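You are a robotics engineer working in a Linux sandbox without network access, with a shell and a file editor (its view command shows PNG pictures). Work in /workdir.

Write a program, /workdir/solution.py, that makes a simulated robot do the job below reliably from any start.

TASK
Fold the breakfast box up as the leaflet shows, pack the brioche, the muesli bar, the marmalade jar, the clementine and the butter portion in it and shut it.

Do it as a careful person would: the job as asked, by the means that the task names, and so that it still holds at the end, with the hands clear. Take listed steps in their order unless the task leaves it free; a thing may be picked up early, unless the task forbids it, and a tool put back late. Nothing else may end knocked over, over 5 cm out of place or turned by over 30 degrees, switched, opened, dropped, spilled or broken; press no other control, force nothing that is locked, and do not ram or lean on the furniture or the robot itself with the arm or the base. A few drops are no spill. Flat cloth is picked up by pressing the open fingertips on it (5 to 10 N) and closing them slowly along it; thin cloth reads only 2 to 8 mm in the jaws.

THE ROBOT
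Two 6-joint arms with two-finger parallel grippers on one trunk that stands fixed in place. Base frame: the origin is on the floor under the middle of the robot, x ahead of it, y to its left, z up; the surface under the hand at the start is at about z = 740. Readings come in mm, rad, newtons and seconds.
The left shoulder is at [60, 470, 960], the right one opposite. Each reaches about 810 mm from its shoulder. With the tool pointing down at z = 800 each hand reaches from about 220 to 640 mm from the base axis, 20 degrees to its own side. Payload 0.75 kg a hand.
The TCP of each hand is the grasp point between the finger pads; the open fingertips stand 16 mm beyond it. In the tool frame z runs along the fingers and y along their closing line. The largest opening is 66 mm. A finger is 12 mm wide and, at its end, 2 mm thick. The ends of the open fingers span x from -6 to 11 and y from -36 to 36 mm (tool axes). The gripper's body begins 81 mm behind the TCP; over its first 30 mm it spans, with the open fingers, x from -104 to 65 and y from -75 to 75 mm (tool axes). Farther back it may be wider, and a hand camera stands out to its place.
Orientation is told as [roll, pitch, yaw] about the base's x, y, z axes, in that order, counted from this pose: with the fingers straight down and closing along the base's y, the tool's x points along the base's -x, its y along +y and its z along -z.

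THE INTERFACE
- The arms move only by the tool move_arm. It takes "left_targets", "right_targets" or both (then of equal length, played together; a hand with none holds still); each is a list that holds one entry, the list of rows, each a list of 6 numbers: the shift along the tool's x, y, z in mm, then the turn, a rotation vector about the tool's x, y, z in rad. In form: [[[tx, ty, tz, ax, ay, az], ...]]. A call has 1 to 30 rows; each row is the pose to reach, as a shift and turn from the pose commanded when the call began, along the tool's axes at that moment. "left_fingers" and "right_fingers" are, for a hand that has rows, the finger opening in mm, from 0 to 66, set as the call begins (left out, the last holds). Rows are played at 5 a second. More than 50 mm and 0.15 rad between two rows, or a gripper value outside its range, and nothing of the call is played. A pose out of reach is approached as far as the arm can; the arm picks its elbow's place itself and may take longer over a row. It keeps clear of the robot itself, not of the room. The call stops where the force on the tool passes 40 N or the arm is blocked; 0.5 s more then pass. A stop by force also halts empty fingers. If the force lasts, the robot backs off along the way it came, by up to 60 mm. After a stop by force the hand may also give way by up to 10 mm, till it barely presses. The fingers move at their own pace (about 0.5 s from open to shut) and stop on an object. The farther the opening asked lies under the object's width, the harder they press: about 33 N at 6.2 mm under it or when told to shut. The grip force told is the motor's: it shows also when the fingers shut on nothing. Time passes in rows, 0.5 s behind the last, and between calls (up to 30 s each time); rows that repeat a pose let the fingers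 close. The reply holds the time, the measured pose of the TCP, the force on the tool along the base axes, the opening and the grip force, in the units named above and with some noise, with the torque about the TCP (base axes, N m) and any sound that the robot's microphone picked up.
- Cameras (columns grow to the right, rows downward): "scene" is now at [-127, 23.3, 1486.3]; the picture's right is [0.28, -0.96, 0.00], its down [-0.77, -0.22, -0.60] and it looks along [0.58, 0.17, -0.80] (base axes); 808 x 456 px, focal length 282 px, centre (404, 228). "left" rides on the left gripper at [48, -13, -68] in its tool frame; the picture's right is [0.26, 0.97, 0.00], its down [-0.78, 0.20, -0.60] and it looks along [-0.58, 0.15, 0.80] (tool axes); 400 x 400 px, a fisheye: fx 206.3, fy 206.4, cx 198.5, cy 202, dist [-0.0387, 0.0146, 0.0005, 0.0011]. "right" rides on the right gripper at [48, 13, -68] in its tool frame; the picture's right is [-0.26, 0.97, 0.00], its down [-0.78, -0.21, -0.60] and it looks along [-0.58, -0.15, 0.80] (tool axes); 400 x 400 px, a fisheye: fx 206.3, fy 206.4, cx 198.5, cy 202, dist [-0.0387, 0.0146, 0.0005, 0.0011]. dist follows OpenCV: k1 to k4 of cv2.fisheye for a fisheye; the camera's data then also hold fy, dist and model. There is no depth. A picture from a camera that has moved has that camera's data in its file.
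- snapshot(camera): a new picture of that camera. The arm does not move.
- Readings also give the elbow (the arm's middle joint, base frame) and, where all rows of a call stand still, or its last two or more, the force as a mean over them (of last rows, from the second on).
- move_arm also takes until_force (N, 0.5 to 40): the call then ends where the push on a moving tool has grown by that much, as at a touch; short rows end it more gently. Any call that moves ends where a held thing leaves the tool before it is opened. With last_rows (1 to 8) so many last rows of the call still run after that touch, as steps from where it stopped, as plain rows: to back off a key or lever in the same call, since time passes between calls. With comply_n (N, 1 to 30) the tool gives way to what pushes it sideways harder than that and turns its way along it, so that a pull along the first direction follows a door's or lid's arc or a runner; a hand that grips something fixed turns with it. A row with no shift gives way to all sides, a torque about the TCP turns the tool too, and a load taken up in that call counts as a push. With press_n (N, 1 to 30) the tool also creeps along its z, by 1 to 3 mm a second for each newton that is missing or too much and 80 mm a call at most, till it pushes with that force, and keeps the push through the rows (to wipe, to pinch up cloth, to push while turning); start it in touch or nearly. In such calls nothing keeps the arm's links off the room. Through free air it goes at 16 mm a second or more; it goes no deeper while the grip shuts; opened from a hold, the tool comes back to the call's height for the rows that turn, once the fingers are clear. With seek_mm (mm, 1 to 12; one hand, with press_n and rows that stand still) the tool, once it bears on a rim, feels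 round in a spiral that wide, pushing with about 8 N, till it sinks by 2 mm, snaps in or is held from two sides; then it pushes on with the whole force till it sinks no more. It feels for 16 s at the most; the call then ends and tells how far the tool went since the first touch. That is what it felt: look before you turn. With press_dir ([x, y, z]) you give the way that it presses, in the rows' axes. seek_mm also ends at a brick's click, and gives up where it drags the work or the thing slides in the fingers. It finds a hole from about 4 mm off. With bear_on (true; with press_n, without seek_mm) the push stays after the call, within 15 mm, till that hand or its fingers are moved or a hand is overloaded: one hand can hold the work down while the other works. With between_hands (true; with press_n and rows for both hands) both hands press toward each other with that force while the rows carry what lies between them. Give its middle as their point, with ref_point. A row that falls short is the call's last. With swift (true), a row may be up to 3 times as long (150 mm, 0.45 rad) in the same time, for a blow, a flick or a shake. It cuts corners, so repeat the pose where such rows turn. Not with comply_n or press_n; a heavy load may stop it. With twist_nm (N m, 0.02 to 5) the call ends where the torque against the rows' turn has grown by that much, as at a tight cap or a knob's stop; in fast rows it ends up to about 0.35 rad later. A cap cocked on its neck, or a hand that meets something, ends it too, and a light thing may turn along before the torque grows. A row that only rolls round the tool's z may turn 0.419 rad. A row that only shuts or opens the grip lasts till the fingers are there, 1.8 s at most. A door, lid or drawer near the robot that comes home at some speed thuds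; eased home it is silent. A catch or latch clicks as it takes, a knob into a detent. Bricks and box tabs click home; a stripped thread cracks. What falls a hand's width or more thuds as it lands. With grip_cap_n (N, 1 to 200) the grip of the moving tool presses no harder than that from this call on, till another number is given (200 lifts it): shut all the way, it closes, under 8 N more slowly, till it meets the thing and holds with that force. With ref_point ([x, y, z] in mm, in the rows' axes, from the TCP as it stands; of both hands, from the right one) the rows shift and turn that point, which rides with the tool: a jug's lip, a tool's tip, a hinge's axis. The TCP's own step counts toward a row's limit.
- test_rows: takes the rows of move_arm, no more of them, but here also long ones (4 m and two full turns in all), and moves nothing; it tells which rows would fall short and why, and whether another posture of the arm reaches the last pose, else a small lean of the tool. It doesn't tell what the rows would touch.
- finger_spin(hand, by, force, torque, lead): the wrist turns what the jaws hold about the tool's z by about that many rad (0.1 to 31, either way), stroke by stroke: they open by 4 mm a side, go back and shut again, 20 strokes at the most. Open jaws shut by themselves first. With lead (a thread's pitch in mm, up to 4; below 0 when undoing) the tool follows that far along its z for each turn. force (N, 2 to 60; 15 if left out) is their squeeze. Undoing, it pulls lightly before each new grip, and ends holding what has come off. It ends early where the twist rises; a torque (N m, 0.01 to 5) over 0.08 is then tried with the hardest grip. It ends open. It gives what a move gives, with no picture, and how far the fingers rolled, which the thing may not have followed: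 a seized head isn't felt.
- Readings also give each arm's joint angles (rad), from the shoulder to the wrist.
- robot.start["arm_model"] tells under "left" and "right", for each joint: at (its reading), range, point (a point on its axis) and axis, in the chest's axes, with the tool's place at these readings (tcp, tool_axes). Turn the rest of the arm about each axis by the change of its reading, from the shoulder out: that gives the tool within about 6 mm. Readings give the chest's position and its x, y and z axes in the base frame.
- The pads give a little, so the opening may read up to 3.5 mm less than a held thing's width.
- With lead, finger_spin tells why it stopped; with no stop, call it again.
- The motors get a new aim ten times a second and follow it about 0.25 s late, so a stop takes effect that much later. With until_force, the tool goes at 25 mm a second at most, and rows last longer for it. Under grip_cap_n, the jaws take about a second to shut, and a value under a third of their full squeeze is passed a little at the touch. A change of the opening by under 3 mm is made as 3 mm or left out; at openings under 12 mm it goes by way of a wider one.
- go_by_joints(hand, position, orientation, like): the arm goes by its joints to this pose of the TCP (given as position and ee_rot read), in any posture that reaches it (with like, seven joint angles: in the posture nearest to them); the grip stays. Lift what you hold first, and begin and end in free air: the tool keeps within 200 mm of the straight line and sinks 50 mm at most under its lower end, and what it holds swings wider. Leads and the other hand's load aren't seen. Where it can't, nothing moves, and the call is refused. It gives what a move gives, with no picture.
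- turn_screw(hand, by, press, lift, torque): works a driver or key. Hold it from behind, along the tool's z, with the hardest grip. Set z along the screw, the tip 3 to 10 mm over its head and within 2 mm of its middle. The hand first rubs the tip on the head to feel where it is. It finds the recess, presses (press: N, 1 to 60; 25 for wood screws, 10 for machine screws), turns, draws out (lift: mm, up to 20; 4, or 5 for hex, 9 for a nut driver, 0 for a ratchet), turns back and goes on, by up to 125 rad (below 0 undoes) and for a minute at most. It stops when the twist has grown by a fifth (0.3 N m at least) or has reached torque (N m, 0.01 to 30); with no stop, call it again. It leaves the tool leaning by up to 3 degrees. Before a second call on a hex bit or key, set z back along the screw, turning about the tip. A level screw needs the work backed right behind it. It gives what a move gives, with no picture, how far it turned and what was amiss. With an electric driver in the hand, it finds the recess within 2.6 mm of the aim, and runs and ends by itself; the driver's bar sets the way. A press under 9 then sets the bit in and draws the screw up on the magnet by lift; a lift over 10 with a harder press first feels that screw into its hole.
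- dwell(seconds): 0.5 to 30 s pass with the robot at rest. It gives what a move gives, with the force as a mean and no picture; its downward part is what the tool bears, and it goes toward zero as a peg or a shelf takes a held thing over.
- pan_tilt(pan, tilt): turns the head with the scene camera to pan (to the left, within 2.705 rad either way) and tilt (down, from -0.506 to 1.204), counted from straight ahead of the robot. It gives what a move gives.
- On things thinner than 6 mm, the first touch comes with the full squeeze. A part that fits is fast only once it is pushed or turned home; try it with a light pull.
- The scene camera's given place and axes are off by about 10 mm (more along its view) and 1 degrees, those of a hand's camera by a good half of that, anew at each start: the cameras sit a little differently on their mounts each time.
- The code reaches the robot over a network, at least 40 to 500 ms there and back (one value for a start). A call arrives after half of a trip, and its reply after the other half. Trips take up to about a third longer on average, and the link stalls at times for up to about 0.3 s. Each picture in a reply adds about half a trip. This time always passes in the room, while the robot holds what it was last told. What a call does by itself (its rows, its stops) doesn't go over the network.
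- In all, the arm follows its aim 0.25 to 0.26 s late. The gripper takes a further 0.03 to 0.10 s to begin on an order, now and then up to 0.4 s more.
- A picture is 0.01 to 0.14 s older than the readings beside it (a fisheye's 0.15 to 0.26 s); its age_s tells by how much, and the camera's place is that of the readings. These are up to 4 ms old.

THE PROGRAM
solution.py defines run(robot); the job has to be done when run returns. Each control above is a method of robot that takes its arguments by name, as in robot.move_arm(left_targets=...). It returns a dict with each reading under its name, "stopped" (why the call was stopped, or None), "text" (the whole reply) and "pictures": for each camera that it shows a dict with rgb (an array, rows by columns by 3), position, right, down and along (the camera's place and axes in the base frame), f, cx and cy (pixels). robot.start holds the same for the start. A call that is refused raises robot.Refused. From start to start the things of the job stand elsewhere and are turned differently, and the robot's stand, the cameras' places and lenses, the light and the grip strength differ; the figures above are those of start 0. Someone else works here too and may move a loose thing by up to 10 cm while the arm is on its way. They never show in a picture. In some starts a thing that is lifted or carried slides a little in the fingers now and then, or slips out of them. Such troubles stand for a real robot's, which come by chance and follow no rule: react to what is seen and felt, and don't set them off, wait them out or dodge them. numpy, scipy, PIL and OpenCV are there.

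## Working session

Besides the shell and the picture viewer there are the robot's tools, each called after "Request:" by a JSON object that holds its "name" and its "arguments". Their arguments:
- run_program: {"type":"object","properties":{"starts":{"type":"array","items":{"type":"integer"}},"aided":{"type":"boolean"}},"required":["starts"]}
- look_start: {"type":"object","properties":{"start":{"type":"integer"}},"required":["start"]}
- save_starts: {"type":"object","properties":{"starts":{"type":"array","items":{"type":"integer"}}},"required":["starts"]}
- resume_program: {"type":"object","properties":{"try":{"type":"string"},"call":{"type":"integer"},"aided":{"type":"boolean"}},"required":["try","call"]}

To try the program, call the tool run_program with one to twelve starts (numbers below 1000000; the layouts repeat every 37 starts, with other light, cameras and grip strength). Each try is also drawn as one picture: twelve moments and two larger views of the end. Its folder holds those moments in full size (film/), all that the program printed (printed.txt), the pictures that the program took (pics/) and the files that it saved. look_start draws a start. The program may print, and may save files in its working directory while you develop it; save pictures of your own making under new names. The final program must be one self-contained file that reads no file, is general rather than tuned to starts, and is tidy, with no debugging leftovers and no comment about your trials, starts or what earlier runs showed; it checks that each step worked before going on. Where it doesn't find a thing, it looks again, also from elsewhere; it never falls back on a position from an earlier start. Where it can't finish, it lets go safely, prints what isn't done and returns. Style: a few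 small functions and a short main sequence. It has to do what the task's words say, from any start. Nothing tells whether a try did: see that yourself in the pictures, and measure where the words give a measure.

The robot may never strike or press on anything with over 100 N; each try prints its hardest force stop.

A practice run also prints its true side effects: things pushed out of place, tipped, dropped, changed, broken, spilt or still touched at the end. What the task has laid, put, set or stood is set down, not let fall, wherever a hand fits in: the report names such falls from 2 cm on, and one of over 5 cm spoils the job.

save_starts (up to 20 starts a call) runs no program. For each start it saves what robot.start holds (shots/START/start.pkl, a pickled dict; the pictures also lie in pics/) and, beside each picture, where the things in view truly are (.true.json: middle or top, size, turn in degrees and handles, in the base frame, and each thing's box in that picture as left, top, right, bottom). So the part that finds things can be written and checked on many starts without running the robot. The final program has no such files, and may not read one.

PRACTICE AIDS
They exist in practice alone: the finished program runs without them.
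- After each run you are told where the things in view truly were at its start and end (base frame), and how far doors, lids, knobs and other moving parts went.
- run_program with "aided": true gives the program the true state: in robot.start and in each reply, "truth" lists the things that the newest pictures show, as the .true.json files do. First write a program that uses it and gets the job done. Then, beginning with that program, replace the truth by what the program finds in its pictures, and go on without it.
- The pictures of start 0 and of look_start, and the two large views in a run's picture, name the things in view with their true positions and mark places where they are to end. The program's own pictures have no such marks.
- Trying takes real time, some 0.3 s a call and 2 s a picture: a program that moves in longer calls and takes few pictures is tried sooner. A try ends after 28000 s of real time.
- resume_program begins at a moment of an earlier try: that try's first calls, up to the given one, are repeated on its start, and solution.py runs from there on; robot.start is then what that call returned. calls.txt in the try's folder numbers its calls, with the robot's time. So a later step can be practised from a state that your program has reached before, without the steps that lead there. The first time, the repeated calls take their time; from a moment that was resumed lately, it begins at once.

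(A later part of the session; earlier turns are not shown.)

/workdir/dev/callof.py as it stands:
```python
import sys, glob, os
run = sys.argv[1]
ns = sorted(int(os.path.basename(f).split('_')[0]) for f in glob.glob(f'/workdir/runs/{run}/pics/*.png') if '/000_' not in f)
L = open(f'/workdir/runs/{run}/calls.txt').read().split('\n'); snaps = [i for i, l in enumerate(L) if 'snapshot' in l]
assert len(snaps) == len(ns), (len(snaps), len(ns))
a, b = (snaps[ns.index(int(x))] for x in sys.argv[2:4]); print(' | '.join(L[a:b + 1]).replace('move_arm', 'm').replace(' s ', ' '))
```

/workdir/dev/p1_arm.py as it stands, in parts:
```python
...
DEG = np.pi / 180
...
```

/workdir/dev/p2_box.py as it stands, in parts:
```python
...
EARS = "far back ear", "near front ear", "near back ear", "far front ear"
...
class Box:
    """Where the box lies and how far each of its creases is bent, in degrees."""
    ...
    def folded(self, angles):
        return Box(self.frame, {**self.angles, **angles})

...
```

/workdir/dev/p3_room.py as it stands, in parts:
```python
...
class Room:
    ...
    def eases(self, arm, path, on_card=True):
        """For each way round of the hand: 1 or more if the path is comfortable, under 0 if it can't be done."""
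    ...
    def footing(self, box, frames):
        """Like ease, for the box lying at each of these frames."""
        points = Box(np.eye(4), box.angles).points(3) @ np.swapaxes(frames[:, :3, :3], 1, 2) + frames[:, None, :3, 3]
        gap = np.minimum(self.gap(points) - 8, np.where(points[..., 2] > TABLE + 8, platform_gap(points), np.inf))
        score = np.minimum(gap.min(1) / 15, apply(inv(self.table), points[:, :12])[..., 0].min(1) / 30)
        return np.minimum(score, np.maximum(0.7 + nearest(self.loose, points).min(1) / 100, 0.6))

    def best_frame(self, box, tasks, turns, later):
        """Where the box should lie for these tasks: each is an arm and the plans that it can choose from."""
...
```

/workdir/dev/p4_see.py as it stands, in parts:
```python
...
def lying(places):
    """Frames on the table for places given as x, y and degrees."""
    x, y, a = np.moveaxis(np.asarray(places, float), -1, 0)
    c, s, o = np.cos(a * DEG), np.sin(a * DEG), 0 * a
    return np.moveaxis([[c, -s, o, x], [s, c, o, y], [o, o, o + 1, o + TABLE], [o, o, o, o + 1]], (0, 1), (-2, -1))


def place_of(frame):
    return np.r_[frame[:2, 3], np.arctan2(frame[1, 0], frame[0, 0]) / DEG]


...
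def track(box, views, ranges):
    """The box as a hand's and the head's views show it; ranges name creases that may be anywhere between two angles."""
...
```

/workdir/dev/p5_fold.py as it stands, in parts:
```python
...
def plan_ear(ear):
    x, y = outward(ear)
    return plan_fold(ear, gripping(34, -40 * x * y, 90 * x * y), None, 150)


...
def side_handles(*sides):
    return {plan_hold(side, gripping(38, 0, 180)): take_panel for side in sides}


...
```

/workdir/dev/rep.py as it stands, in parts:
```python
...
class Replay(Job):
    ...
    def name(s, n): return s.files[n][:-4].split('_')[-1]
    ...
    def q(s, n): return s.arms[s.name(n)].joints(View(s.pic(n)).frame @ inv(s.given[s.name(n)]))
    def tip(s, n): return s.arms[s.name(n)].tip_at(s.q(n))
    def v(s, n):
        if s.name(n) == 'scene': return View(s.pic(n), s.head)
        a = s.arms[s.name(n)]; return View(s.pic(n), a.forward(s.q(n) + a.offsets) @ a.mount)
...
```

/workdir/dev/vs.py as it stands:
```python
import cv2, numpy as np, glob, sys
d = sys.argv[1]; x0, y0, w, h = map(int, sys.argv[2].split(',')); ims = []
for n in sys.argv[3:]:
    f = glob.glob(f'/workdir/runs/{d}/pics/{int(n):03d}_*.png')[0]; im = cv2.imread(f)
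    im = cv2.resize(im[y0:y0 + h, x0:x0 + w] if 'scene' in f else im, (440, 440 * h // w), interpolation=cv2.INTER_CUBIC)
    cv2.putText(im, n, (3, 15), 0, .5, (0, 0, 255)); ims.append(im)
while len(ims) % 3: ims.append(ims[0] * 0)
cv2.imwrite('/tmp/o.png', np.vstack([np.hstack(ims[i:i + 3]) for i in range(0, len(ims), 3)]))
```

```bash
cd /workdir; cat dev/p4_see.py; cat runs/129_start121/printed.txt; ls runs/129_start121 runs/129_start121/pics | head -40
```

```text
# ---------------------------------------------------------------- seeing

MOUNTS = {name: pose((47.8, 13.3 * s, -68), Rotation.from_matrix(
    [[-0.256 * s, -0.776, -0.5765], [0.967, -0.205 * s, -0.153 * s], [0, -0.5965, 0.8027]]).as_matrix())
    for name, s in (("left", -1), ("right", 1))}
FINGER_EDGES = (((8.8, 3.4, 13.7), (16.1, 18.9, -22.8), 14), ((-21.5, 5.5, -39.6), (-2.7, 0.4, 12.0), 18),
                ((2.8, 0.0, 16.0), (7.0, 0.1, 16.1), 3))


class View:
    """A picture and the pose of its camera."""

    def __init__(self, picture, frame=None):
        self.lens, self.frame, self.distant = picture, frame, "dist" not in picture
        if frame is None:
            axes = np.transpose([picture["right"], picture["down"], picture["along"]])
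            self.frame = pose(picture["position"], Rotation.from_matrix(axes).as_matrix())
        self.rgb = cv2.GaussianBlur(np.asarray(picture["rgb"], np.float32), (0, 0), 0.7)
        self.tone = np.log(self.rgb + 12)
        self.brown = self.tone[..., 0] - self.tone[..., 2]

    def project(self, points, frame=None):
        frame, lens = self.frame if frame is None else frame, self.lens
        c = (points - frame[:3, 3]) @ frame[:3, :3]
        scale = 1 / np.maximum(c[..., 2], 1)
        if "dist" in lens:
            r = np.hypot(c[..., 0], c[..., 1]) + 1e-9
            angle = np.arctan2(r, c[..., 2])
            scale = angle * np.polyval([*lens["dist"][::-1], 1], angle ** 2) / r
        return c[..., :2] * scale[..., None] * (lens["f"], lens.get("fy", lens["f"])) + (lens["cx"], lens["cy"])

    def profiles(self, points, outs, reach, frame=None):
        """Lines of pixels across edges, a quarter pixel apart: their places, their colours and their directions."""
        at = self.project(points, frame)
        normals = unit(self.project(points + outs, frame) - at)
        pixels = at[:, None] + normals[:, None] * np.arange(-reach - 2, reach + 2.1, 0.25)[:, None]
        return pixels, sample(self.rgb, pixels), normals


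def sample(image, pixels):
    """The values of an image at an array of pixels; 0 outside it."""
    flat = pixels.reshape(-1, 2).astype(np.float32)
    block = np.resize(flat, (len(flat) // 4096 + 1, 4096, 2))
    values = cv2.remap(image, block, None, cv2.INTER_LINEAR)
    return values.reshape(-1, *image.shape[2:])[:len(flat)].reshape(pixels.shape[:-1] + image.shape[2:])


def grid(*axes):
    return np.stack(np.meshgrid(*axes, indexing="ij"), -1).reshape(-1, len(axes)).astype(float)


def lying(places):
    """Frames on the table for places given as x, y and degrees."""
    x, y, a = np.moveaxis(np.asarray(places, float), -1, 0)
    c, s, o = np.cos(a * DEG), np.sin(a * DEG), 0 * a
    return np.moveaxis([[c, -s, o, x], [s, c, o, y], [o, o, o + 1, o + TABLE], [o, o, o, o + 1]], (0, 1), (-2, -1))


def place_of(frame):
    return np.r_[frame[:2, 3], np.arctan2(frame[1, 0], frame[0, 0]) / DEG]


def spread(places, points):
    frames = lying(places)
    return points @ np.swapaxes(frames[:, :3, :3], 1, 2) + frames[:, None, :3, 3]


def search(score, middle, span, step, rounds=3):
    """The parameters with the best score, on ever finer grids."""
    middle, span, step = (np.array(v, float) for v in (middle, span, step))
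    for _ in range(rounds):
        trials = middle + grid(*(np.arange(-n, n + 1) for n in np.round(span / step))) * step
        scores = np.concatenate([score(part) for part in np.array_split(trials, len(trials) // 2000 + 1)])
        middle, span, step = trials[scores.argmax()], np.minimum(span, step), step / 3
    return middle, scores.max()


def strongest(strength, pixels, least):
    """For each profile the pixel of its strongest edge, and whether that is a clear one."""
    best, most = strength.argmax(1), strength.max(1)
    near = np.abs(np.arange(strength.shape[1]) - best[:, None]) < 8
    weights = near * np.maximum(strength - 0.7 * most[:, None], 1e-6)
    found = (pixels[:, 8:-8] * weights[..., None]).sum(1) / weights.sum(1, keepdims=True)
    return found, (most > least) & (best > 1) & (best < strength.shape[1] - 2)


def finger_points(opening):
    """Points on the fingers' edges in the tool's axes, and the directions of these edges."""
    lines = [(np.linspace(a, b, n) + (0, opening / 2, 0))[::s] * (1, s, 1) for s in (-1, 1) for a, b, n in FINGER_EDGES]
    return np.concatenate(lines), np.concatenate([unit(np.gradient(line, axis=0)) for line in lines])


def match_fingers(view, mount, opening, reach):
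    points, along = finger_points(opening)
    pixels, colours, normals = view.profiles(points, unit(np.cross(along, points - mount[:3, 3])), reach, mount)
    grey = colours.mean(-1)
    found, clear = strongest((grey[:, 16:] - grey[:, :-16]) * (grey[:, :-16] < 110), pixels, 15)
    return points[clear], found[clear], normals[clear]


def rim_points():
    """Points along the edges of all panels: the panel's number, the point, the way out of the panel, the edge's way."""
    rows = []
    for number, (*_, outline) in enumerate(PANELS.values()):
        corners = np.c_[outline, np.full(len(outline), CARD / 2)]
        for a, b in zip(corners, np.roll(corners, 1, 0)):
            out, n = np.cross(unit(b - a), UP), int(np.linalg.norm(b - a) / 5)
            out *= np.sign(out @ (a - corners.mean(0)))
            rows += [(number, a + (b - a) * t, out, unit(b - a)) for t in (np.arange(n) + 0.5) / max(n, 1)]
    return [np.array(column) for column in zip(*rows)]


RIM_PANEL, RIM_POINT, RIM_OUT, RIM_ALONG = rim_points()
HULLS = [ConvexHull(outline).equations for *_, outline in PANELS.values()]


def carried(frames, vectors, shift=1):
    return np.einsum("nij,nj->ni", frames[:, :3, :3], vectors) + shift * frames[:, :3, 3]


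def first_hit(frames, eye, points):
    """How far along each line of sight the first panel is met, the point being at 1."""
    nearest = np.full(len(points), np.inf)
    for frame, hull in zip(frames, HULLS):
        start, rays = apply(inv(frame), eye), (points - eye) @ frame[:3, :3]
        for z in (0.3, CARD - 0.3):
            t = (z - start[2]) / (rays[:, 2] + 1e-9)
            inside = ((start[:2] + rays[:, :2] * t[:, None]) @ hull[:, :2].T + hull[:, 2]).max(1) < 0
            nearest = np.where(inside & (t > 0), np.minimum(nearest, t), nearest)
    return nearest


def contours(box, view):
    """The box's edges as a view shows them: panels, places in these, places, ways out, and which have no card behind."""
    frames, eye = box.frames(), view.frame[:3, 3]
    own = frames[RIM_PANEL]
    outs = unit(np.cross(carried(own, RIM_POINT) - eye, carried(own, RIM_ALONG, 0)))
    outs *= np.sign((outs * carried(own, RIM_OUT, 0)).sum(1, keepdims=True))
    local = RIM_POINT + UP * CARD / 2 * np.sign((outs * own[:, :3, 2]).sum(1, keepdims=True))
    points = carried(own, local)
    distance = np.linalg.norm(points - eye, axis=1, keepdims=True)
    beside = np.concatenate([points + outs * d for d in (0.5, 4.5, 4.5 + 2 * distance / view.lens["f"])])
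    depth = (first_hit(frames, eye, beside).reshape(3, -1).min(0) - 1) * distance[:, 0]
    free = depth > 20
    return RIM_PANEL[free], local[free], points[free], outs[free], np.isinf(depth[free])


def match_card(view, box, reach):
    """Finds the box's edges within so many pixels of where they should be; also gives the panels of those it misses."""
    panels, local, points, outs, outermost = contours(box, view)
    pixels, colours, normals = view.profiles(points, outs, reach)
    total, blue = colours.sum(-1), colours[..., 2]
    brown = (colours[..., 0] - blue) / (total + 10)
    fitting = np.where(outermost[:, None], brown[:, :-16] - brown[:, 16:] > 0.06, np.minimum(brown[:, :-16], brown[:, 16:]) > 0.11)
    found, clear = strongest((blue[:, 12:-4] - blue[:, 4:-12]) * fitting * (total[:, 16:] > 120), pixels, 6)
    hidden = ((total < 230) & (brown < 0.11)).any(1)
    return panels[clear], local[clear], found[clear], normals[clear], panels[~clear & ~hidden & outermost]


def misfit(view, frame, points, found, normals):
    return ((view.project(points, frame) - found) * normals).sum(1)


def solve(errors, x, spreads, scale):
    """Robust least squares in pixels; each parameter is expected within its spread of 0."""
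    for _ in range(4):
        r = errors(x)
        J = np.array([(errors(x + d) - r) * 100 for d in np.eye(len(x)) / 100]).T
        weights = 1 / (scale ** 2 + r ** 2)
        x = x - np.linalg.solve(J.T * weights @ J + np.diag(spreads ** -2.0), J.T * weights @ r + x / spreads ** 2)
    return x


def find_blank(view):
    """The frame of the flat blank in a view of the whole table, and how well it stands out."""
    *_, points, outs, _ = contours(Box(np.eye(4)), View(view.lens, pose((0, 0, 800))))
    brown = cv2.GaussianBlur(view.brown, (0, 0), 2)

    def score(places):
        inner, outer = (sample(brown, view.project(spread(places, (points + d * outs)[::6]))) for d in (-14, 14))
        return np.clip(inner - outer, -0.3, 0.3).mean(1)
    place, best = search(score, (430, -120, 0), (250, 450, 78), (22, 22, 6))
    return lying(place), best


def find_leaflet(view):
    """The frame at the foot of the leaflet, from its ten brown drawings."""
    def on_sheet(*rows):
        return np.array([(s * 0.5, y, s * 0.866) for s, ys in rows for y in ys])
    columns = (-154, -51, 51, 154)
    drawings = on_sheet((50, (-120, -102, -84, 84, 102, 120)), (146, columns), (233, columns))
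    gaps = on_sheet((50, (-185, -20, 20, 185)), (100, columns), (192, columns), (280, columns))
    brown = cv2.GaussianBlur(view.brown, (0, 0), 2)

    def score(places):
        inner, outer = (sample(brown, view.project(spread(places, points))) for points in (drawings, gaps))
        paper = np.median(outer, 1, keepdims=True)
        return np.minimum(inner - paper, 0.4).mean(1) - np.abs(outer - paper).mean(1)
    return lying(search(score, (700, -150, 0), (250, 600, 30), (20, 20, 6))[0])


def find_table(view):
    """The frame at the near right corner of the table."""
    depth, width = TABLE_SIZE
    sides = [((150, width, 0), (depth - 30, width, 0), (0, 1, 0)), ((150, 0, 0), (depth - 30, 0, 0), (0, -1, 0)),
             ((depth, 30, 0), (depth, width - 30, 0), (1.5, 0, 0))]
    tone = cv2.GaussianBlur(view.tone, (0, 0), 1.5)

    def score(places):
        inner, outer = (sample(tone, view.project(spread(places, np.concatenate(
            [np.linspace(a, b, 16) + d * np.array(out) for a, b, out in sides])))) for d in (-14, 10))
        return np.sqrt(np.minimum(np.abs(inner - outer).max(-1), 0.4)).mean(1)
    return lying(search(score, (200, -850, 0), (170, 350, 16), (17, 14, 2))[0])


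def find_mount(arm, shots):
    """Roughly how far a hand's camera sits off its place, from the fingers in its pictures."""
    def score(shifts):
        total, mount = 0, MOUNTS[arm.name]
        for view, _, opening in shots:
            points, along = finger_points(opening)
            outs = unit(np.cross(along, points - mount[:3, 3]))
            inner, outer = (sample(view.tone, view.project(points + d * outs - shifts[:, None], mount)) for d in (-1, 1))
            total = total + np.clip((outer - inner).mean(-1), -0.5, 0.6).mean(1)
        return total
    return search(score, (0, 0, 0), (15, 15, 15), (1.5, 1.5, 1.5), 2)[0]


def calibrate(scene, blank, shots):
    """Fits the blank, the head camera and each arm's joint offsets and camera to the outlines of card and fingers."""
    given = scene.frame

    def adopt(x):
        scene.frame = given @ nudge(x[3:9])
        for arm, part in zip(shots, x[9:].reshape(-1, 12)):
            arm.offsets, mount = part[:6] / 200, MOUNTS[arm.name]
            arm.mount = pose(mount[:3, 3] + part[6:9], nudge(part[6:])[:3, :3] @ mount[:3, :3])
            for view, q, _ in shots[arm]:
                view.frame = arm.forward(q + arm.offsets) @ arm.mount
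        return Box(lying(place_of(blank) + x[:3]))

    def errors(x):
        frame = adopt(x).frame
        return np.concatenate([misfit(view, None, apply(frame, local), *rest) for view, (_, local, *rest, _) in cards] +
                              [misfit(view, arm.mount, *match) for arm, view, match in fingers])

    views = [scene] + [shot[0] for arm in shots for shot in shots[arm]]
    x = np.concatenate([np.zeros(9)] + [np.r_[np.zeros(6), find_mount(arm, shots[arm]), 0, 0, 0] for arm in shots])
    spreads = np.array([20, 20, 2, 10, 10, 15, 3, 3, 3] + [4, 3, 3, 9, 9, 9, 5, 5, 5, 1.5, 1.5, 1.5] * len(shots))
    for reach in (45, 35, 25, 16, 10, 6, 4, 3, 3):
        box = adopt(x)
        cards = [(view, match_card(view, box, min(reach, 8) if view is scene else reach)) for view in views]
        fingers = [(arm, view, match_fingers(view, arm.mount, opening, min(reach - 1, 6)))
                   for arm in shots for view, _, opening in shots[arm]]
        x = solve(errors, x, spreads, reach / 6)
    return adopt(x)


def shift_box(box, views, span):
    """The box moved, within this span, to where its outline stands out best."""
    rims = []
    for view in views:
        *_, points, outs, outermost = contours(box, view)
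        rims.append([apply(inv(box.frame), (points + d * outs)[outermost][::5]) for d in (-7, 7)])

    def score(places):
        total = 0
        for view, rim in zip(views, rims):
            inner, outer = (view.project(spread(places, points)) for points in rim)
            step = np.clip(sample(view.brown, inner) - sample(view.brown, outer), -0.3, 0.3)
            total = total + (step * (sample(view.rgb[..., 2], outer) > 70)).sum(1)
        return total
    return Box(lying(search(score, place_of(box.frame), (span, span, span / 4), (9, 9, 3), 2)[0]), box.angles)


def fit_box(box, views, doubts, reaches):
    """Fits the box's place and its doubtful creases (degrees) to its edges, sought within these reaches (mm)."""
    def model(x):
        return Box(lying(place_of(box.frame) + x[:3]), box.angles).folded({n: box.angles[n] + d for n, d in zip(doubts, x[6:])})

    def errors(x):
        frames = model(x).frames()
        return np.concatenate([misfit(view, pose(x[3:6] * view.distant) @ view.frame, carried(frames[panels], local), found, normals)
                               / (1 + view.distant) for view, (panels, local, found, normals, _) in zip(views, matches)])

    x = np.zeros(6 + len(doubts))
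    for reach in reaches:
        matches = [match_card(view, model(x), max(3, reach * (0.35 if view.distant else 1.3))) for view in views]
        x = solve(errors, x, np.array([20, 20, 5, 1, 1, 1, *doubts.values()], float), max(0.5, reach / 6))
    return model(x)


def support(box, views):
    """For each panel, how many points of its edges are seen in their place and how many are not."""
    seen, missed, frames = np.zeros(len(PANELS)), np.zeros(len(PANELS)), box.frames()
    for view in views:
        panels, local, found, normals, others = match_card(view, box, 3)
        close = np.exp(-(misfit(view, None, carried(frames[panels], local), found, normals) / 3) ** 2)
        np.add.at(seen, panels, close)
        np.add.at(missed, others, 1)
    return seen, missed


def likeliest(boxes, views):
    """The first of these boxes, unless another fits the views clearly better."""
    return max(boxes, key=lambda box: np.subtract(*support(box, views)).sum() + 4 * (box is boxes[0]))


def track(box, views, ranges):
    """The box as a hand's and the head's views show it; ranges name creases that may be anywhere between two angles."""
    fits = []
    for span in (0, 54, 135):
        fits.append(fit_box(shift_box(box, views[-1:], span), views[-1:], {}, (12, 6, 3)))
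        seen, missed = support(fits[-1], views[-1:])
        if seen.sum() > max(150, 6 * missed.sum()):
            break
    box, doubts = likeliest(fits, views), {name: 1 for name in ("far", "near", "back") if box.angles[name] > 10}
    for name, (low, high) in ranges.items():
        box = likeliest([box] + [box.folded({name: angle}) for angle in np.arange(low, high, 4)], views)
        if low <= box.angles[name] <= high:
            doubts[name] = 10
    return fit_box(box, views, doubts, (6, 3, 2))


def track_lid(box, view):
    """The box as the head sees it when its lid may be shut, ajar or sprung open."""
    box = fit_box(box.folded({"back": 88, "lid": 92, "flap": 82}), [view], {}, (12, 6, 3))
    lids = [(88, 76)] + [(back, lid) for back in range(30, 64, 3) for lid in range(28, 64, 3)]
    return likeliest([box] + [box.folded({"back": back, "lid": lid}) for back, lid in lids], [view])


def likeness(view, colours):
    """How much each pixel looks like one of these colours, from 0 to 1."""
    table = sample(view.tone, view.project(grid(range(220, 700, 12), range(-200, 400, 12), [TABLE])))
    red, green, blue = np.moveaxis(view.tone - np.median(table[table[:, 2] >= np.sort(table[:, 2])[-50] - 0.2], 0), -1, 0)
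    ratios = ((red - green) + 1j * (green - blue))[..., None] / np.array(colours)
    alike = np.interp(np.abs(ratios), (0.3, 0.7, 1.5, 2.6), (0, 1, 1, 0)) * np.exp(-(ratios.imag * np.abs(colours) / 0.11) ** 2)
    return (alike * (ratios.real > 0)).max(-1).astype(np.float32) * (view.rgb.max(-1) > 60)


def find_food(food, view, vacant, middle, span):
    """The frame at which a food shows best in a vacant part of the table, and how well it does, from 0 to 1."""
    patches = []
    for slab, colours in food.patches:
        points = grid(*(np.linspace(-1, 1, 5 + side // 5) * (side / 2 + 9) for side in slab[:2]), [0])
        weights = np.clip(-slab_gap(points, *slab) / 4, -1, 1)
        patches.append((likeness(view, colours), points + UP * slab[2], weights / weights[weights > 0].sum()))

    def score(places):
        fits = [sample(image, view.project(spread(places, points))) @ weights for image, points, weights in patches]
        return np.maximum(fits, 0).prod(0) ** (1 / len(fits)) * vacant(lying(places)[:, :3, 3])
    place, best = search(score, (*middle, 0), (span, span, 0 if food.round else 90), (13, 13, 20), 4)
    return lying(place), best
Trouble: the right arm is held up
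Trouble: the fingers find no card
Trouble: the right arm is held up
Not done: fold the ears in; fold and latch the front wall; fold the back wall up; fold the lid's wings and flap; pack the food; shut the lid
runs/129_start121:
calls.txt
film
film.png
pics
printed.txt
solution.py

runs/129_start121/pics:
000_left.json
000_left.png
000_right.json
000_right.png
000_scene.json
000_scene.png
005_scene.json
005_scene.png
008_left.json
008_left.png
012_left.json
012_left.png
016_left.json
016_left.png
020_left.json
020_left.png
024_left.json
024_left.png
029_right.json
029_right.png
033_right.json
033_right.png
037_right.json
037_right.png
040_right.json
040_right.png
044_right.json
044_right.png
047_scene.json
047_scene.png
048_scene.json
```

```bash
cd /workdir; ls runs | grep -E "start(10|47|84|121)$"; cat > /tmp/a.py <<'E'
for run in ['129_start121'] + [os.path.basename(d) for d in sorted(glob.glob('/workdir/runs/1[12]?_start84'))+sorted(glob.glob('/workdir/runs/1[12]?_start10'))]:
    try: r = Replay(run)
    except Exception as e: print(run, e); continue
    print(run, 'box', place_of(r.box.frame), 'leaflet', place_of(r.room.leaflet), 'table', place_of(r.room.table), [a.offsets/DEG for a in r.arms.values()])
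    left, right = r.arms['left'], r.arms['right']
    box = r.box.folded({'near':86,'far':86})
    tasks = [(left, plan_pin)] + [(right, plan_ear(e)) for e in EARS]
    F = r.room.best_frame(box, tasks + [(right, *side_handles('near','far'))], range(-42,29,7), {})
    print('  best', place_of(F))
    for P in (place_of(F), (410,10,-14), (365,-200,0), (350,-200,0), (350,-160,0), (350,-120,0)):
        b = Box(lying(P), box.angles)
        print('  ', P, 'footing %.2f'%r.room.footing(box, b.frame[None])[0], [np.round(r.room.eases(a, p(b)),2).tolist() for a,p in tasks])
E
python dev/rep.py /tmp/a.py
```

```text
109_start10
111_start10
123_start84
125_start84
127_start84
129_start121
129_start121 box [ 265.7 -196.   -15.3] leaflet [ 524.4 -347.8    9.3] table [  84.8 -857.8   -1.1] [array([-0.6,  0.2, -0.5,  1.6,  0.2, -2.4]), array([ 0.6, -0. , -0.1, -1.4, -0.6, -2.9])]
  best [ 365. -180.    0.]
   [ 365. -180.    0.] footing 0.85 [[2.75, -12.24], [0.85, -3.44], [-3.48, 0.26], [0.26, -3.67], [-3.87, 0.1]]
   (410, 10, -14) footing -0.12 [[2.6, -12.24], [-1.21, -4.22], [-3.64, -0.64], [0.27, 0.8], [-0.66, -0.66]]
   (365, -200, 0) footing 1.07 [[2.62, -12.24], [1.07, -3.22], [-3.38, 0.26], [0.26, -3.38], [-3.68, -0.26]]
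   (350, -200, 0) footing 2.06 [[2.53, -12.24], [2.06, -3.25], [-3.59, -0.34], [-0.34, -3.65], [-3.78, 0.5]]
   (350, -160, 0) footing 1.62 [[2.81, -12.24], [1.62, -3.78], [-3.76, -0.34], [-0.34, -3.59], [-3.64, -0.64]]
   (350, -120, 0) footing 1.19 [[3.12, -12.24], [1.19, -3.53], [-3.34, -0.34], [-0.34, -0.34], [-3.78, -0.64]]
123_start84 box [ 266.4 -195.7  -15.2] leaflet [ 528.9 -347.8   10. ] table [  90.4 -859.3   -0.9] [array([-0.7,  0.2, -0.5,  1.7,  0.1, -2.5]), array([ 0.6,  0.1, -0.3, -1.5, -0.6, -2.9])]
  best [ 365. -180.    0.]
   [ 365. -180.    0.] footing 1.18 [[2.75, -12.24], [1.09, -3.44], [-3.47, 0.26], [0.26, -3.67], [-3.87, 0.11]]
   (410, 10, -14) footing 0.09 [[2.6, -12.24], [-1.13, -4.17], [-3.62, -0.62], [0.27, 0.8], [-0.65, -0.64]]
   (365, -200, 0) footing 1.41 [[2.63, -12.24], [1.32, -3.23], [-3.38, 0.26], [0.26, -3.38], [-3.68, -0.13]]
   (350, -200, 0) footing 2.18 [[2.53, -12.24], [2.31, -3.25], [-3.59, -0.34], [-0.34, -3.65], [-3.78, 0.62]]
   (350, -160, 0) footing 1.93 [[2.82, -12.24], [1.85, -3.78], [-3.76, -0.34], [-0.34, -3.58], [-3.62, -0.62]]
   (350, -120, 0) footing 1.47 [[3.12, -12.24], [1.38, -3.53], [-3.34, -0.34], [-0.34, -0.34], [-3.77, -0.62]]
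125_start84 list index out of range
127_start84 box [ 266.1 -196.   -15.3] leaflet [ 528.9 -350.    10.7] table [  90.4 -859.3   -0.9] [array([-0.7,  0.2, -0.5,  1.6,  0.1, -2.4]), array([ 0.6,  0.1, -0.2, -1.5, -0.6, -2.9])]
  best [ 365. -180.    0.]
   [ 365. -180.    0.] footing 1.10 [[2.76, -12.24], [1.01, -3.43], [-3.47, 0.26], [0.26, -3.67], [-3.86, 0.19]]
   (410, 10, -14) footing -0.03 [[2.6, -12.24], [-1.12, -4.13], [-3.63, -0.63], [0.27, 0.8], [-0.65, -0.65]]
   (365, -200, 0) footing 1.35 [[2.63, -12.24], [1.26, -3.23], [-3.37, 0.26], [0.26, -3.37], [-3.67, -0.24]]
   (350, -200, 0) footing 2.33 [[2.53, -12.24], [2.24, -3.25], [-3.58, -0.34], [-0.34, -3.65], [-3.78, 0.49]]
   (350, -160, 0) footing 1.84 [[2.82, -12.24], [1.75, -3.77], [-3.75, -0.34], [-0.34, -3.58], [-3.63, -0.63]]
   (350, -120, 0) footing 1.43 [[3.12, -12.24], [1.25, -3.52], [-3.34, -0.34], [-0.34, -0.34], [-3.77, -0.63]]
111_start10 box [ 267.  -195.9  -15.2] leaflet [ 528.9 -350.    10. ] table [  86.7 -856.2   -1.3] [array([-0.7,  0.2, -0.5,  1.6,  0.1, -2.5]), array([ 0.4,  0.1, -0.3, -1.6, -0.6, -3. ])]
  best [ 365. -180.    0.]
   [ 365. -180.    0.] footing 1.16 [[2.76, -12.24], [1.07, -3.45], [-3.48, 0.26], [0.26, -3.68], [-3.87, 0.25]]
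   (410, 10, -14) footing 0.06 [[2.6, -12.24], [-1.06, -4.08], [-3.62, -0.62], [0.26, 0.8], [-0.64, -0.64]]
   (365, -200, 0) footing 1.39 [[2.64, -12.24], [1.3, -3.22], [-3.38, 0.26], [0.26, -3.39], [-3.68, -0.11]]
   (350, -200, 0) footing 2.31 [[2.54, -12.24], [2.28, -3.26], [-3.59, -0.34], [-0.34, -3.66], [-3.79, 0.6]]
   (350, -160, 0) footing 1.91 [[2.83, -12.24], [1.82, -3.78], [-3.76, -0.34], [-0.34, -3.59], [-3.62, -0.62]]
   (350, -120, 0) footing 1.45 [[3.13, -12.24], [1.36, -3.53], [-3.34, -0.34], [-0.34, -0.34], [-3.78, -0.62]]
```

View /workdir/runs/129_start121/film.png

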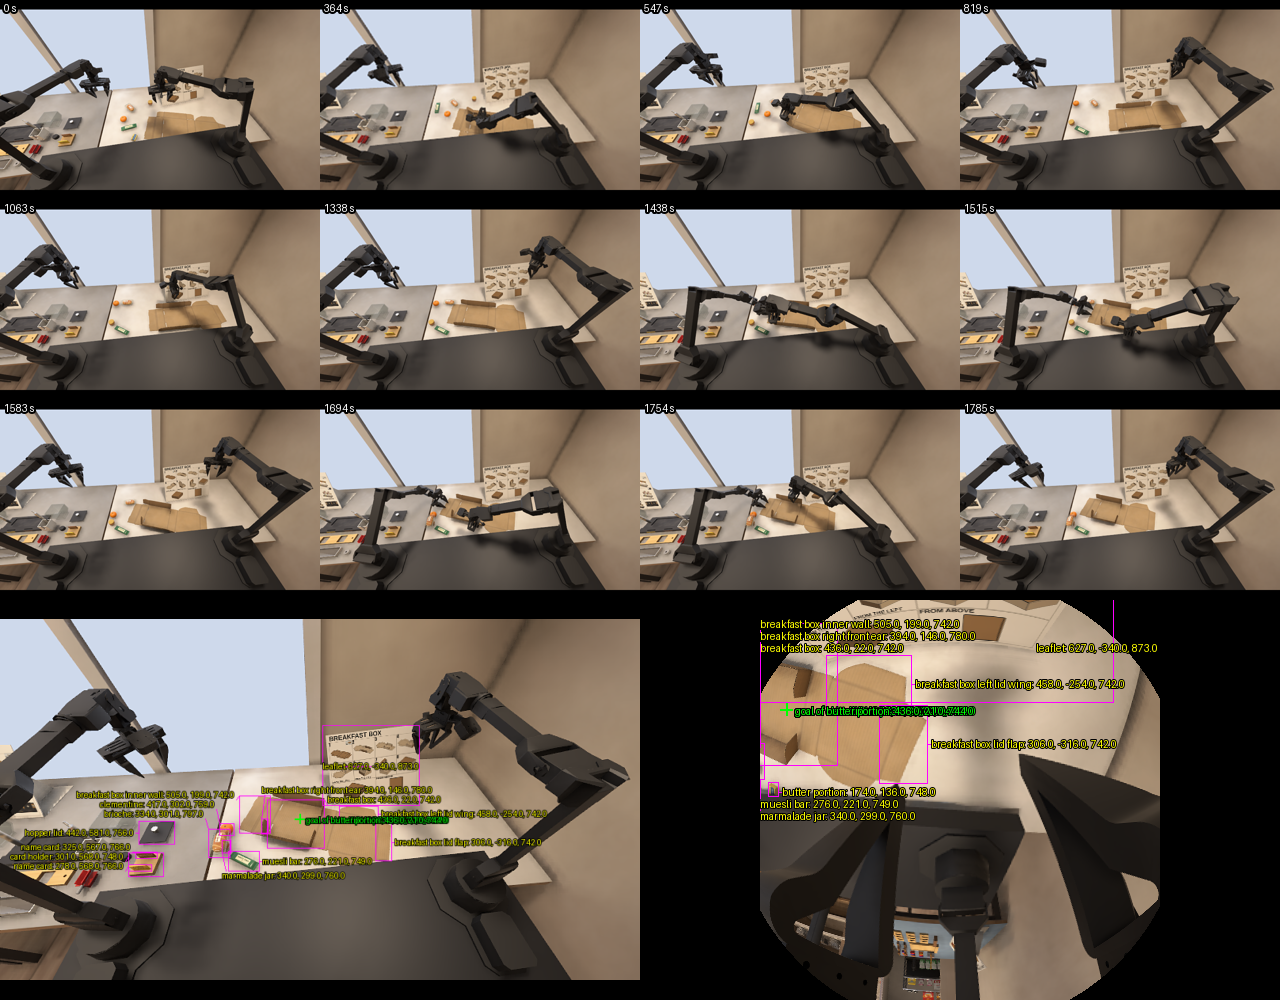

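```bash
cd /workdir; cat > /tmp/a.py <<'E'
r = Replay('129_start121')
left, right = r.arms['left'], r.arms['right']
tasks = [(left, plan_pin)] + [(right, plan_ear(e)) for e in EARS]
for near, far in [(86,86),(82,82),(78,86),(86,78),(92,86),(86,92),(96,96),(80,90),(90,80)]:
    box = r.box.folded({'near':near,'far':far, **dict.fromkeys(EARS,-5)})
    F = r.room.best_frame(box, tasks + [(right, *side_handles('near','far'))], range(-42,29,7), {})
    print(near, far, 'best', place_of(F))
    for P in (place_of(F), (410,10,-14), (365,-180,0)):
        b = Box(lying(P), box.angles)
        print('  ', P, 'footing %.2f'%r.room.footing(box, b.frame[None])[0], [np.round(r.room.eases(a, p(b)),2).tolist() for a,p in tasks])
print([ (n, r.name(n)[0]) for n in r.ns if 380<n<640])
E
python dev/rep.py /tmp/a.py
```

```text
86 86 best [ 365. -180.    0.]
   [ 365. -180.    0.] footing 0.85 [[2.75, -12.24], [0.79, -3.86], [-3.69, 0.14], [0.14, -3.69], [-3.64, 0.1]]
   (410, 10, -14) footing -0.12 [[2.6, -12.24], [-1.16, -4.22], [-3.74, -0.64], [-0.33, 0.78], [-0.66, -0.66]]
   (365, -180, 0) footing 0.85 [[2.75, -12.24], [0.79, -3.86], [-3.69, 0.14], [0.14, -3.69], [-3.64, 0.1]]
82 82 best [ 365. -180.    0.]
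   [ 365. -180.    0.] footing 0.85 [[2.75, -12.24], [0.07, -3.66], [-3.62, -0.13], [-0.13, -0.15], [-3.74, -0.64]]
   (410, 10, -14) footing -0.12 [[2.6, -12.24], [-1.55, -4.55], [-3.88, -0.65], [-3.89, 0.34], [-0.68, -0.68]]
   (365, -180, 0) footing 0.85 [[2.75, -12.24], [0.07, -3.66], [-3.62, -0.13], [-0.13, -0.15], [-3.74, -0.64]]
78 86 best [ 365. -200.    0.]
   [ 365. -200.    0.] footing 1.07 [[2.62, -12.24], [1.01, -3.6], [-3.62, -0.41], [-0.41, -0.41], [-3.75, -0.12]]
   (410, 10, -14) footing -0.12 [[2.6, -12.24], [-1.16, -4.22], [-3.67, -0.68], [-3.88, -0.12], [-0.66, -0.66]]
   (365, -180, 0) footing 0.85 [[2.75, -12.24], [0.79, -3.86], [-3.62, -0.41], [-0.41, -0.41], [-3.64, 0.1]]
86 78 best [ 350. -200.    0.]
   [ 350. -200.    0.] footing 2.06 [[2.53, -12.24], [0.56, -3.33], [-3.8, -0.46], [-0.46, -3.67], [-3.64, -0.64]]
   (410, 10, -14) footing -0.12 [[2.6, -12.24], [-2.21, -5.18], [-3.74, -0.64], [-0.33, 0.78], [-0.71, -0.71]]
   (365, -180, 0) footing 0.85 [[2.75, -12.24], [-0.64, -3.61], [-3.69, 0.14], [0.14, -3.69], [-3.65, -0.73]]
92 86 best [ 365. -180.    0.]
   [ 365. -180.    0.] footing 0.85 [[2.75, -12.24], [0.79, -3.86], [-3.59, 0.48], [0.48, -3.28], [-3.64, 0.1]]
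   (410, 10, -14) footing -0.12 [[2.6, -12.24], [-1.16, -4.22], [-3.64, -0.64], [0.56, 1.07], [-0.66, -0.66]]
   (365, -180, 0) footing 0.85 [[2.75, -12.24], [0.79, -3.86], [-3.59, 0.48], [0.48, -3.28], [-3.64, 0.1]]
86 92 best [ 365. -200.    0.]
   [ 365. -200.    0.] footing 1.07 [[2.62, -12.24], [2.11, -3.21], [-3.59, 0.14], [0.14, -3.4], [-3.43, 0.65]]
   (410, 10, -14) footing -0.12 [[2.6, -12.24], [-0.46, -3.88], [-3.74, -0.64], [-0.33, 0.78], [-0.65, -0.65]]
   (365, -180, 0) footing 0.85 [[2.75, -12.24], [1.89, -3.5], [-3.69, 0.14], [0.14, -3.69], [-3.61, 0.9]]
96 96 best [ 365. -200.    0.]
   [ 365. -200.    0.] footing 1.07 [[2.62, -12.24], [2.85, -3.57], [-3.65, 0.59], [0.59, -3.77], [-3.82, 1.18]]
   (410, 10, -14) footing -0.12 [[2.6, -12.24], [0.2, -3.54], [-3.66, -0.67], [1.06, 0.65], [-0.68, -0.67]]
   (365, -180, 0) footing 0.85 [[2.75, -12.24], [2.63, -3.88], [-3.82, 0.59], [0.59, -3.41], [-3.22, 1.53]]
80 90 best [ 380. -180.    0.]
   [ 380. -180.    0.] footing -0.13 [[2.8, -12.24], [0.53, -3.25], [-3.72, 0.11], [0.11, 0.07], [-3.64, 0.03]]
   (410, 10, -14) footing -0.12 [[2.6, -12.24], [-0.65, -3.7], [-3.66, -0.66], [-3.54, 0.12], [-0.65, -0.65]]
   (365, -180, 0) footing 0.85 [[2.75, -12.24], [1.52, -3.35], [-3.29, -0.27], [-0.27, -0.27], [-3.45, 0.7]]
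90 80 best [ 350. -200.    0.]
   [ 350. -200.    0.] footing 2.06 [[2.53, -12.24], [0.91, -3.4], [-3.88, -0.18], [-0.18, -3.51], [-3.64, -0.32]]
   (410, 10, -14) footing -0.12 [[2.6, -12.24], [-1.92, -4.85], [-3.64, -0.64], [0.29, 1.12], [-0.7, -0.69]]
   (365, -180, 0) footing 0.85 [[2.75, -12.24], [-0.29, -3.58], [-3.82, 0.42], [0.42, -3.59], [-3.66, -0.64]]
[(390, 's'), (394, 'l'), (402, 's'), (406, 'l'), (414, 's'), (418, 'l'), (426, 's'), (431, 'l'), (439, 's'), (443, 'l'), (451, 's'), (455, 'r'), (456, 's'), (462, 'r'), (463, 's'), (470, 's'), (471, 's'), (476, 'l'), (484, 's'), (488, 'l'), (496, 's'), (500, 'l'), (508, 's'), (512, 'l'), (520, 's'), (524, 'l'), (532, 's'), (536, 'l'), (544, 's'), (548, 'l'), (556, 's'), (560, 'l'), (568, 's'), (575, 'r'), (576, 's'), (587, 'r'), (588, 's'), (592, 'r'), (593, 's'), (596, 'r'), (597, 's'), (607, 'r'), (608, 's'), (612, 'r'), (613, 's'), (616, 'r'), (617, 's'), (622, 'r'), (623, 's'), (627, 'r'), (628, 's'), (632, 'r'), (633, 's')]
```

```bash
cd /workdir; cat > /tmp/a.py <<'E'
r = Replay('129_start121')
left, right = r.arms['left'], r.arms['right']
print([ (n, r.name(n)[0]) for n in r.ns if 280<n<400])
for n in r.ns:
    if 280<n<640 and r.name(n)=='right': print(n, r.tip(n)[:3,3])
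E
python dev/rep.py /tmp/a.py; python dev/vs.py 129_start121 150,120,480,260 390 451 463 470 568 576
```

```text
[(286, 'r'), (287, 's'), (296, 'r'), (297, 's'), (300, 'r'), (301, 's'), (309, 'r'), (310, 's'), (313, 'r'), (314, 's'), (323, 'r'), (324, 's'), (325, 's'), (328, 'r'), (329, 's'), (335, 'r'), (336, 's'), (340, 'r'), (341, 's'), (347, 'r'), (348, 's'), (353, 'l'), (363, 's'), (367, 'l'), (376, 's'), (380, 'l'), (390, 's'), (394, 'l')]
286 [265.3 -95.6 823.3]
296 [ 284.4 -107.8  822.8]
300 [270.7 -94.9 820.1]
309 [ 285.3 -108.7  820.4]
313 [ 291.8 -112.2  838.1]
323 [ 290.9 -106.4  837.1]
328 [290.9 -97.6 840.6]
335 [ 236.7 -203.6  840.1]
340 [ 465.1 -204.   837.9]
347 [ 465.1 -196.8  838.7]
455 [ 471.  -197.5  839. ]
462 [483.9 -72.4 840.9]
575 [ 464.7 -192.2  835.7]
587 [289.6  80.9 832.8]
592 [278.8  75.  886.5]
596 [290.6  83.5 838.5]
607 [ 241.  -139.9  839.3]
612 [ 215.1 -133.3  848.2]
616 [ 253.6 -112.6  843.1]
622 [ 244.6 -108.7  844. ]
627 [ 198.7 -124.6  836.3]
632 [ 179.3 -121.1  890.5]
```

View /tmp/o.png

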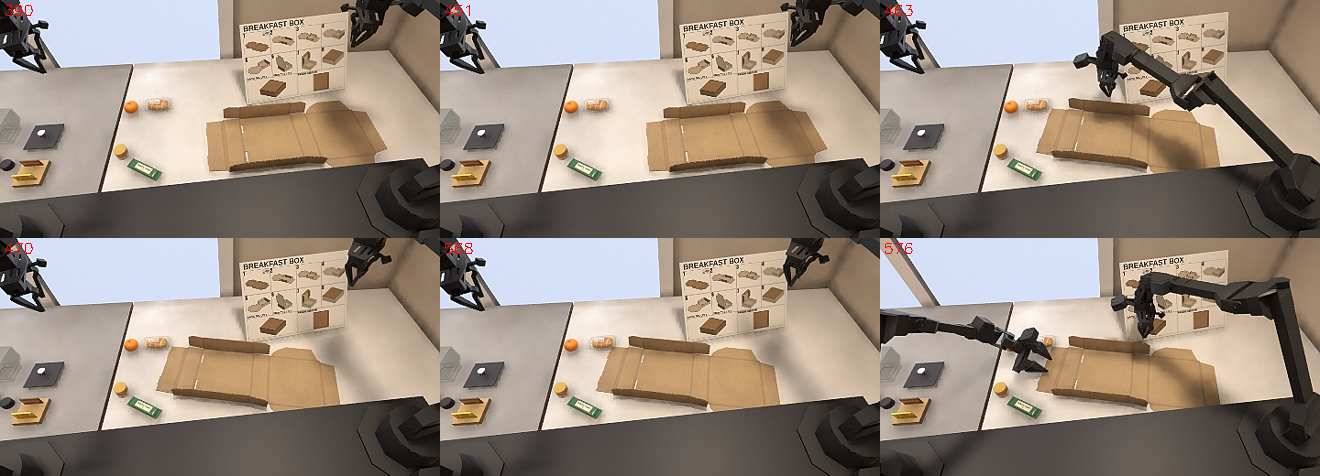

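```bash
cd /workdir; cat > /tmp/a.py <<'E'
r = Replay('129_start121')
left, right = r.arms['left'], r.arms['right']
print([ (n, r.tip(n)[:3,3].round().tolist()) for n in r.ns if 48<n<290 and r.name(n)=='right'])
tasks = [(left, plan_pin)] + [(right, plan_ear(e)) for e in EARS]
for n, P in ((323,(395,-120,0)),(328,(395,-120,0)),(335,(350,-200,0)),(340,(350,-200,0)),(347,(365,-200,0)),(455,(365,-200,0)),(575,(410,10,-14))):
    box = Box(lying(P)).folded({'near':86,'far':86, **dict.fromkeys(EARS,-5)})
    box = track(box, [r.v(n), r.v(n+1)], {'near':(40,100),'far':(40,100)})
    print(n, place_of(box.frame), '%.0f %.0f'%(box.angles['near'], box.angles['far']))
E
python dev/rep.py /tmp/a.py; grep -n "side\|ear" runs/129_start121/*.txt | head
```

```text
[(100, [248.0, -263.0, 802.0]), (108, [301.0, -170.0, 803.0]), (112, [408.0, -254.0, 802.0]), (124, [412.0, -243.0, 817.0]), (129, [418.0, -246.0, 816.0]), (138, [392.0, -238.0, 830.0]), (147, [438.0, -125.0, 817.0]), (158, [418.0, -123.0, 821.0]), (162, [434.0, -119.0, 817.0]), (172, [422.0, -119.0, 825.0]), (176, [421.0, -116.0, 842.0]), (187, [417.0, -116.0, 837.0]), (208, [428.0, -112.0, 839.0]), (215, [455.0, -203.0, 840.0]), (219, [456.0, -204.0, 839.0]), (226, [458.0, -205.0, 841.0]), (230, [452.0, -206.0, 844.0]), (237, [459.0, -207.0, 840.0]), (242, [330.0, 34.0, 801.0]), (253, [331.0, 30.0, 834.0]), (259, [333.0, 36.0, 832.0]), (266, [320.0, 11.0, 810.0]), (270, [315.0, 12.0, 820.0]), (278, [340.0, 2.0, 834.0]), (286, [265.0, -96.0, 823.0])]
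323 [ 386.2 -151.5  -28.5] 85 79
328 [ 386.6 -151.8  -28.6] 84 80
335 [ 349.  -202.8   -0.5] 82 81
340 [ 349.5 -208.    -0.3] 81 81
347 [ 348.  -201.4   -0.1] 81 80
455 [ 348.  -198.5   -0.2] 81 81
575 [384.2 -42.6 -13.9] 81 84
runs/129_start121/printed.txt:4:Not done: fold the ears in; fold and latch the front wall; fold the back wall up; fold the lid's wings and flap; pack the food; shut the lid
```

```bash
cd /workdir; python dev/callof.py 129_start121 596 633 | cut -c1-260 | head -70; cat > /tmp/a.py <<'E'
r = Replay('129_start121')
for n in (575,587,592,596,607,612,616,622,627,632): print(n, np.round(r.q(n),2).tolist(), r.tip(n)[:3,3], np.round(r.tip(n)[:3,2],2).tolist(), np.round(r.tip(n)[:3,0],2).tolist())
E
python dev/rep.py /tmp/a.py
```

```text
562 1445.4 snapshot | 563 1445.8 snapshot | 564 1448.2 m | 565 1449.4 m | 566 1456.2 m | 567 1460.9 m | 568 1465.7 dwell | 569 1470.7 m | 570 1472.8 m | 571 1479.6 m | 572 1480.8 dwell | 573 1481.1 snapshot | 574 1481.4 snapshot | 575 1483.5 m | 576 1485.6 m |
575 [0.56, 0.67, 1.27, 0.11, 1.31, -0.83] [ 464.7 -192.2  835.7] [-0.12, 0.02, -0.99] [-0.14, -0.99, -0.0]
587 [1.22, 1.18, 0.3, -0.13, 1.67, -0.16] [289.6  80.9 832.8] [0.14, -0.05, -0.99] [-0.15, -0.99, 0.03]
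592 [1.24, 1.09, 0.31, -0.14, 1.75, -0.16] [278.8  75.  886.5] [0.15, -0.04, -0.99] [-0.14, -0.99, 0.02]
596 [1.22, 1.18, 0.27, -0.12, 1.67, -0.11] [290.6  83.5 838.5] [0.14, -0.03, -0.99] [-0.19, -0.98, 0.0]
607 [1.14, 0.25, 1.97, -0.15, 0.9, 0.05] [ 241.  -139.9  839.3] [0.14, -0.02, -0.99] [-0.31, -0.95, -0.02]
612 [1.22, 0.25, 1.95, -0.16, 0.97, 0.23] [ 215.1 -133.3  848.2] [0.14, -0.05, -0.99] [-0.4, -0.92, -0.01]
616 [1.19, 0.34, 1.83, -0.24, 1.0, -1.35] [ 253.6 -112.6  843.1] [0.2, -0.08, -0.98] [0.9, -0.37, 0.22]
622 [1.26, 0.34, 1.85, -0.35, 1.0, -1.23] [ 244.6 -108.7  844. ] [0.29, -0.1, -0.95] [0.88, -0.35, 0.31]
627 [1.36, 0.3, 1.96, -0.37, 0.98, 0.55] [ 198.7 -124.6  836.3] [0.31, -0.1, -0.95] [-0.43, -0.9, -0.05]
632 [1.42, 0.2, 1.88, -0.34, 1.16, 0.53] [ 179.3 -121.1  890.5] [0.31, -0.11, -0.94] [-0.43, -0.9, -0.04]
```

```bash
cd /workdir; cat > /tmp/a.py <<'E'
r = Replay('129_start121')
for n in r.ns:
    if 46<n<102: print(n, r.name(n), *([np.round(r.q(n),2).tolist(), r.tip(n)[:3,3], np.round(r.tip(n)[:3,2],2).tolist(), np.round(r.tip(n)[:3,0],2).tolist()] if r.name(n)!='scene' else []))
E
python dev/rep.py /tmp/a.py; sed -n 55,100p runs/129_start121/calls.txt | cut -c1-200; cat dev/vv.py
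```

```text
47 scene
48 scene
55 left [0.88, 0.44, 1.73, -0.02, 0.97, -0.51] [337.8 142.8 822.5] [-0.0, -0.01, -1.0] [-0.15, 0.99, -0.0]
68 scene
73 left [1.06, 0.47, 1.69, 0.1, 1.16, -2.54] [242.4 106.5 824. ] [-0.19, 0.09, -0.98] [0.89, -0.4, -0.21]
81 scene
86 left [1.05, 0.47, 1.68, 0.1, 1.16, -2.56] [244.9 105.8 822.5] [-0.19, 0.09, -0.98] [0.88, -0.42, -0.21]
89 left [1.06, 0.25, 2.05, 0.38, 0.9, -2.7] [182.  128.  831.7] [-0.28, -0.14, -0.95] [0.9, -0.39, -0.21]
97 scene
100 right [0.84, 0.11, 2.36, 0.01, 0.69, -1.97] [ 248.5 -262.8  801.8] [0.0, -0.01, -1.0] [0.96, -0.26, 0.0]
101 scene
55 128.7 s dwell
56 129.0 s snapshot
57 130.6 s move_arm
58 133.8 s move_arm
59 139.5 s move_arm
60 143.1 s move_arm
61 147.4 s move_arm
62 147.6 s snapshot
63 152.8 s move_arm
64 157.8 s move_arm
65 159.1 s dwell
66 159.3 s snapshot
67 164.9 s move_arm
68 166.1 s dwell
69 166.3 s snapshot
70 168.3 s move_arm
71 169.2 s move_arm
72 172.0 s move_arm
73 175.6 s move_arm
74 179.5 s move_arm
75 179.8 s snapshot
76 186.9 s move_arm
77 188.2 s dwell
78 188.4 s snapshot
79 188.8 s snapshot
80 191.5 s move_arm
81 195.5 s move_arm
82 196.5 s move_arm
83 198.0 s move_arm
84 199.3 s dwell
85 199.5 s snapshot
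86 199.9 s snapshot
87 205.7 s move_arm
88 206.9 s dwell
89 207.2 s snapshot
90 207.5 s snapshot
91 209.2 s move_arm
92 210.8 s move_arm
93 211.9 s move_arm
94 219.3 s move_arm
95 225.6 s move_arm
96 228.3 s dwell
97 230.3 s move_arm
98 231.5 s dwell
99 231.8 s snapshot
100 232.1 s snapshot
import cv2, numpy as np, glob, sys
d = sys.argv[1]; ims = []
for n in sys.argv[2:]:
    f = glob.glob(f'/workdir/runs/{d}/pics/{int(n):03d}_*.png')[0]; im = cv2.imread(f)
    if 'scene' in f: im = cv2.resize(im[130:330, 330:530], (400, 400), interpolation=cv2.INTER_CUBIC)
    cv2.putText(im, n, (3, 15), 0, .5, (0, 255, 255)); ims.append(im)
while len(ims) % 3: ims.append(ims[0] * 0)
cv2.imwrite('/tmp/o.png', np.vstack([np.hstack(ims[i:i + 3]) for i in range(0, len(ims), 3)]))
```

```bash
cd /workdir; python dev/vv.py 129_start121 73 86 89; cp /tmp/o.png /tmp/o1.png; python dev/vs.py 129_start121 200,180,300,170 68 81 97; python - <<E
import cv2, numpy as np
a,b=cv2.imread('/tmp/o1.png'),cv2.imread('/tmp/o.png')
b=cv2.resize(b,(a.shape[1],b.shape[0]*a.shape[1]//b.shape[1])); cv2.imwrite('/tmp/o.png',np.vstack([a,b]))
E
```

```text
(no output)
```

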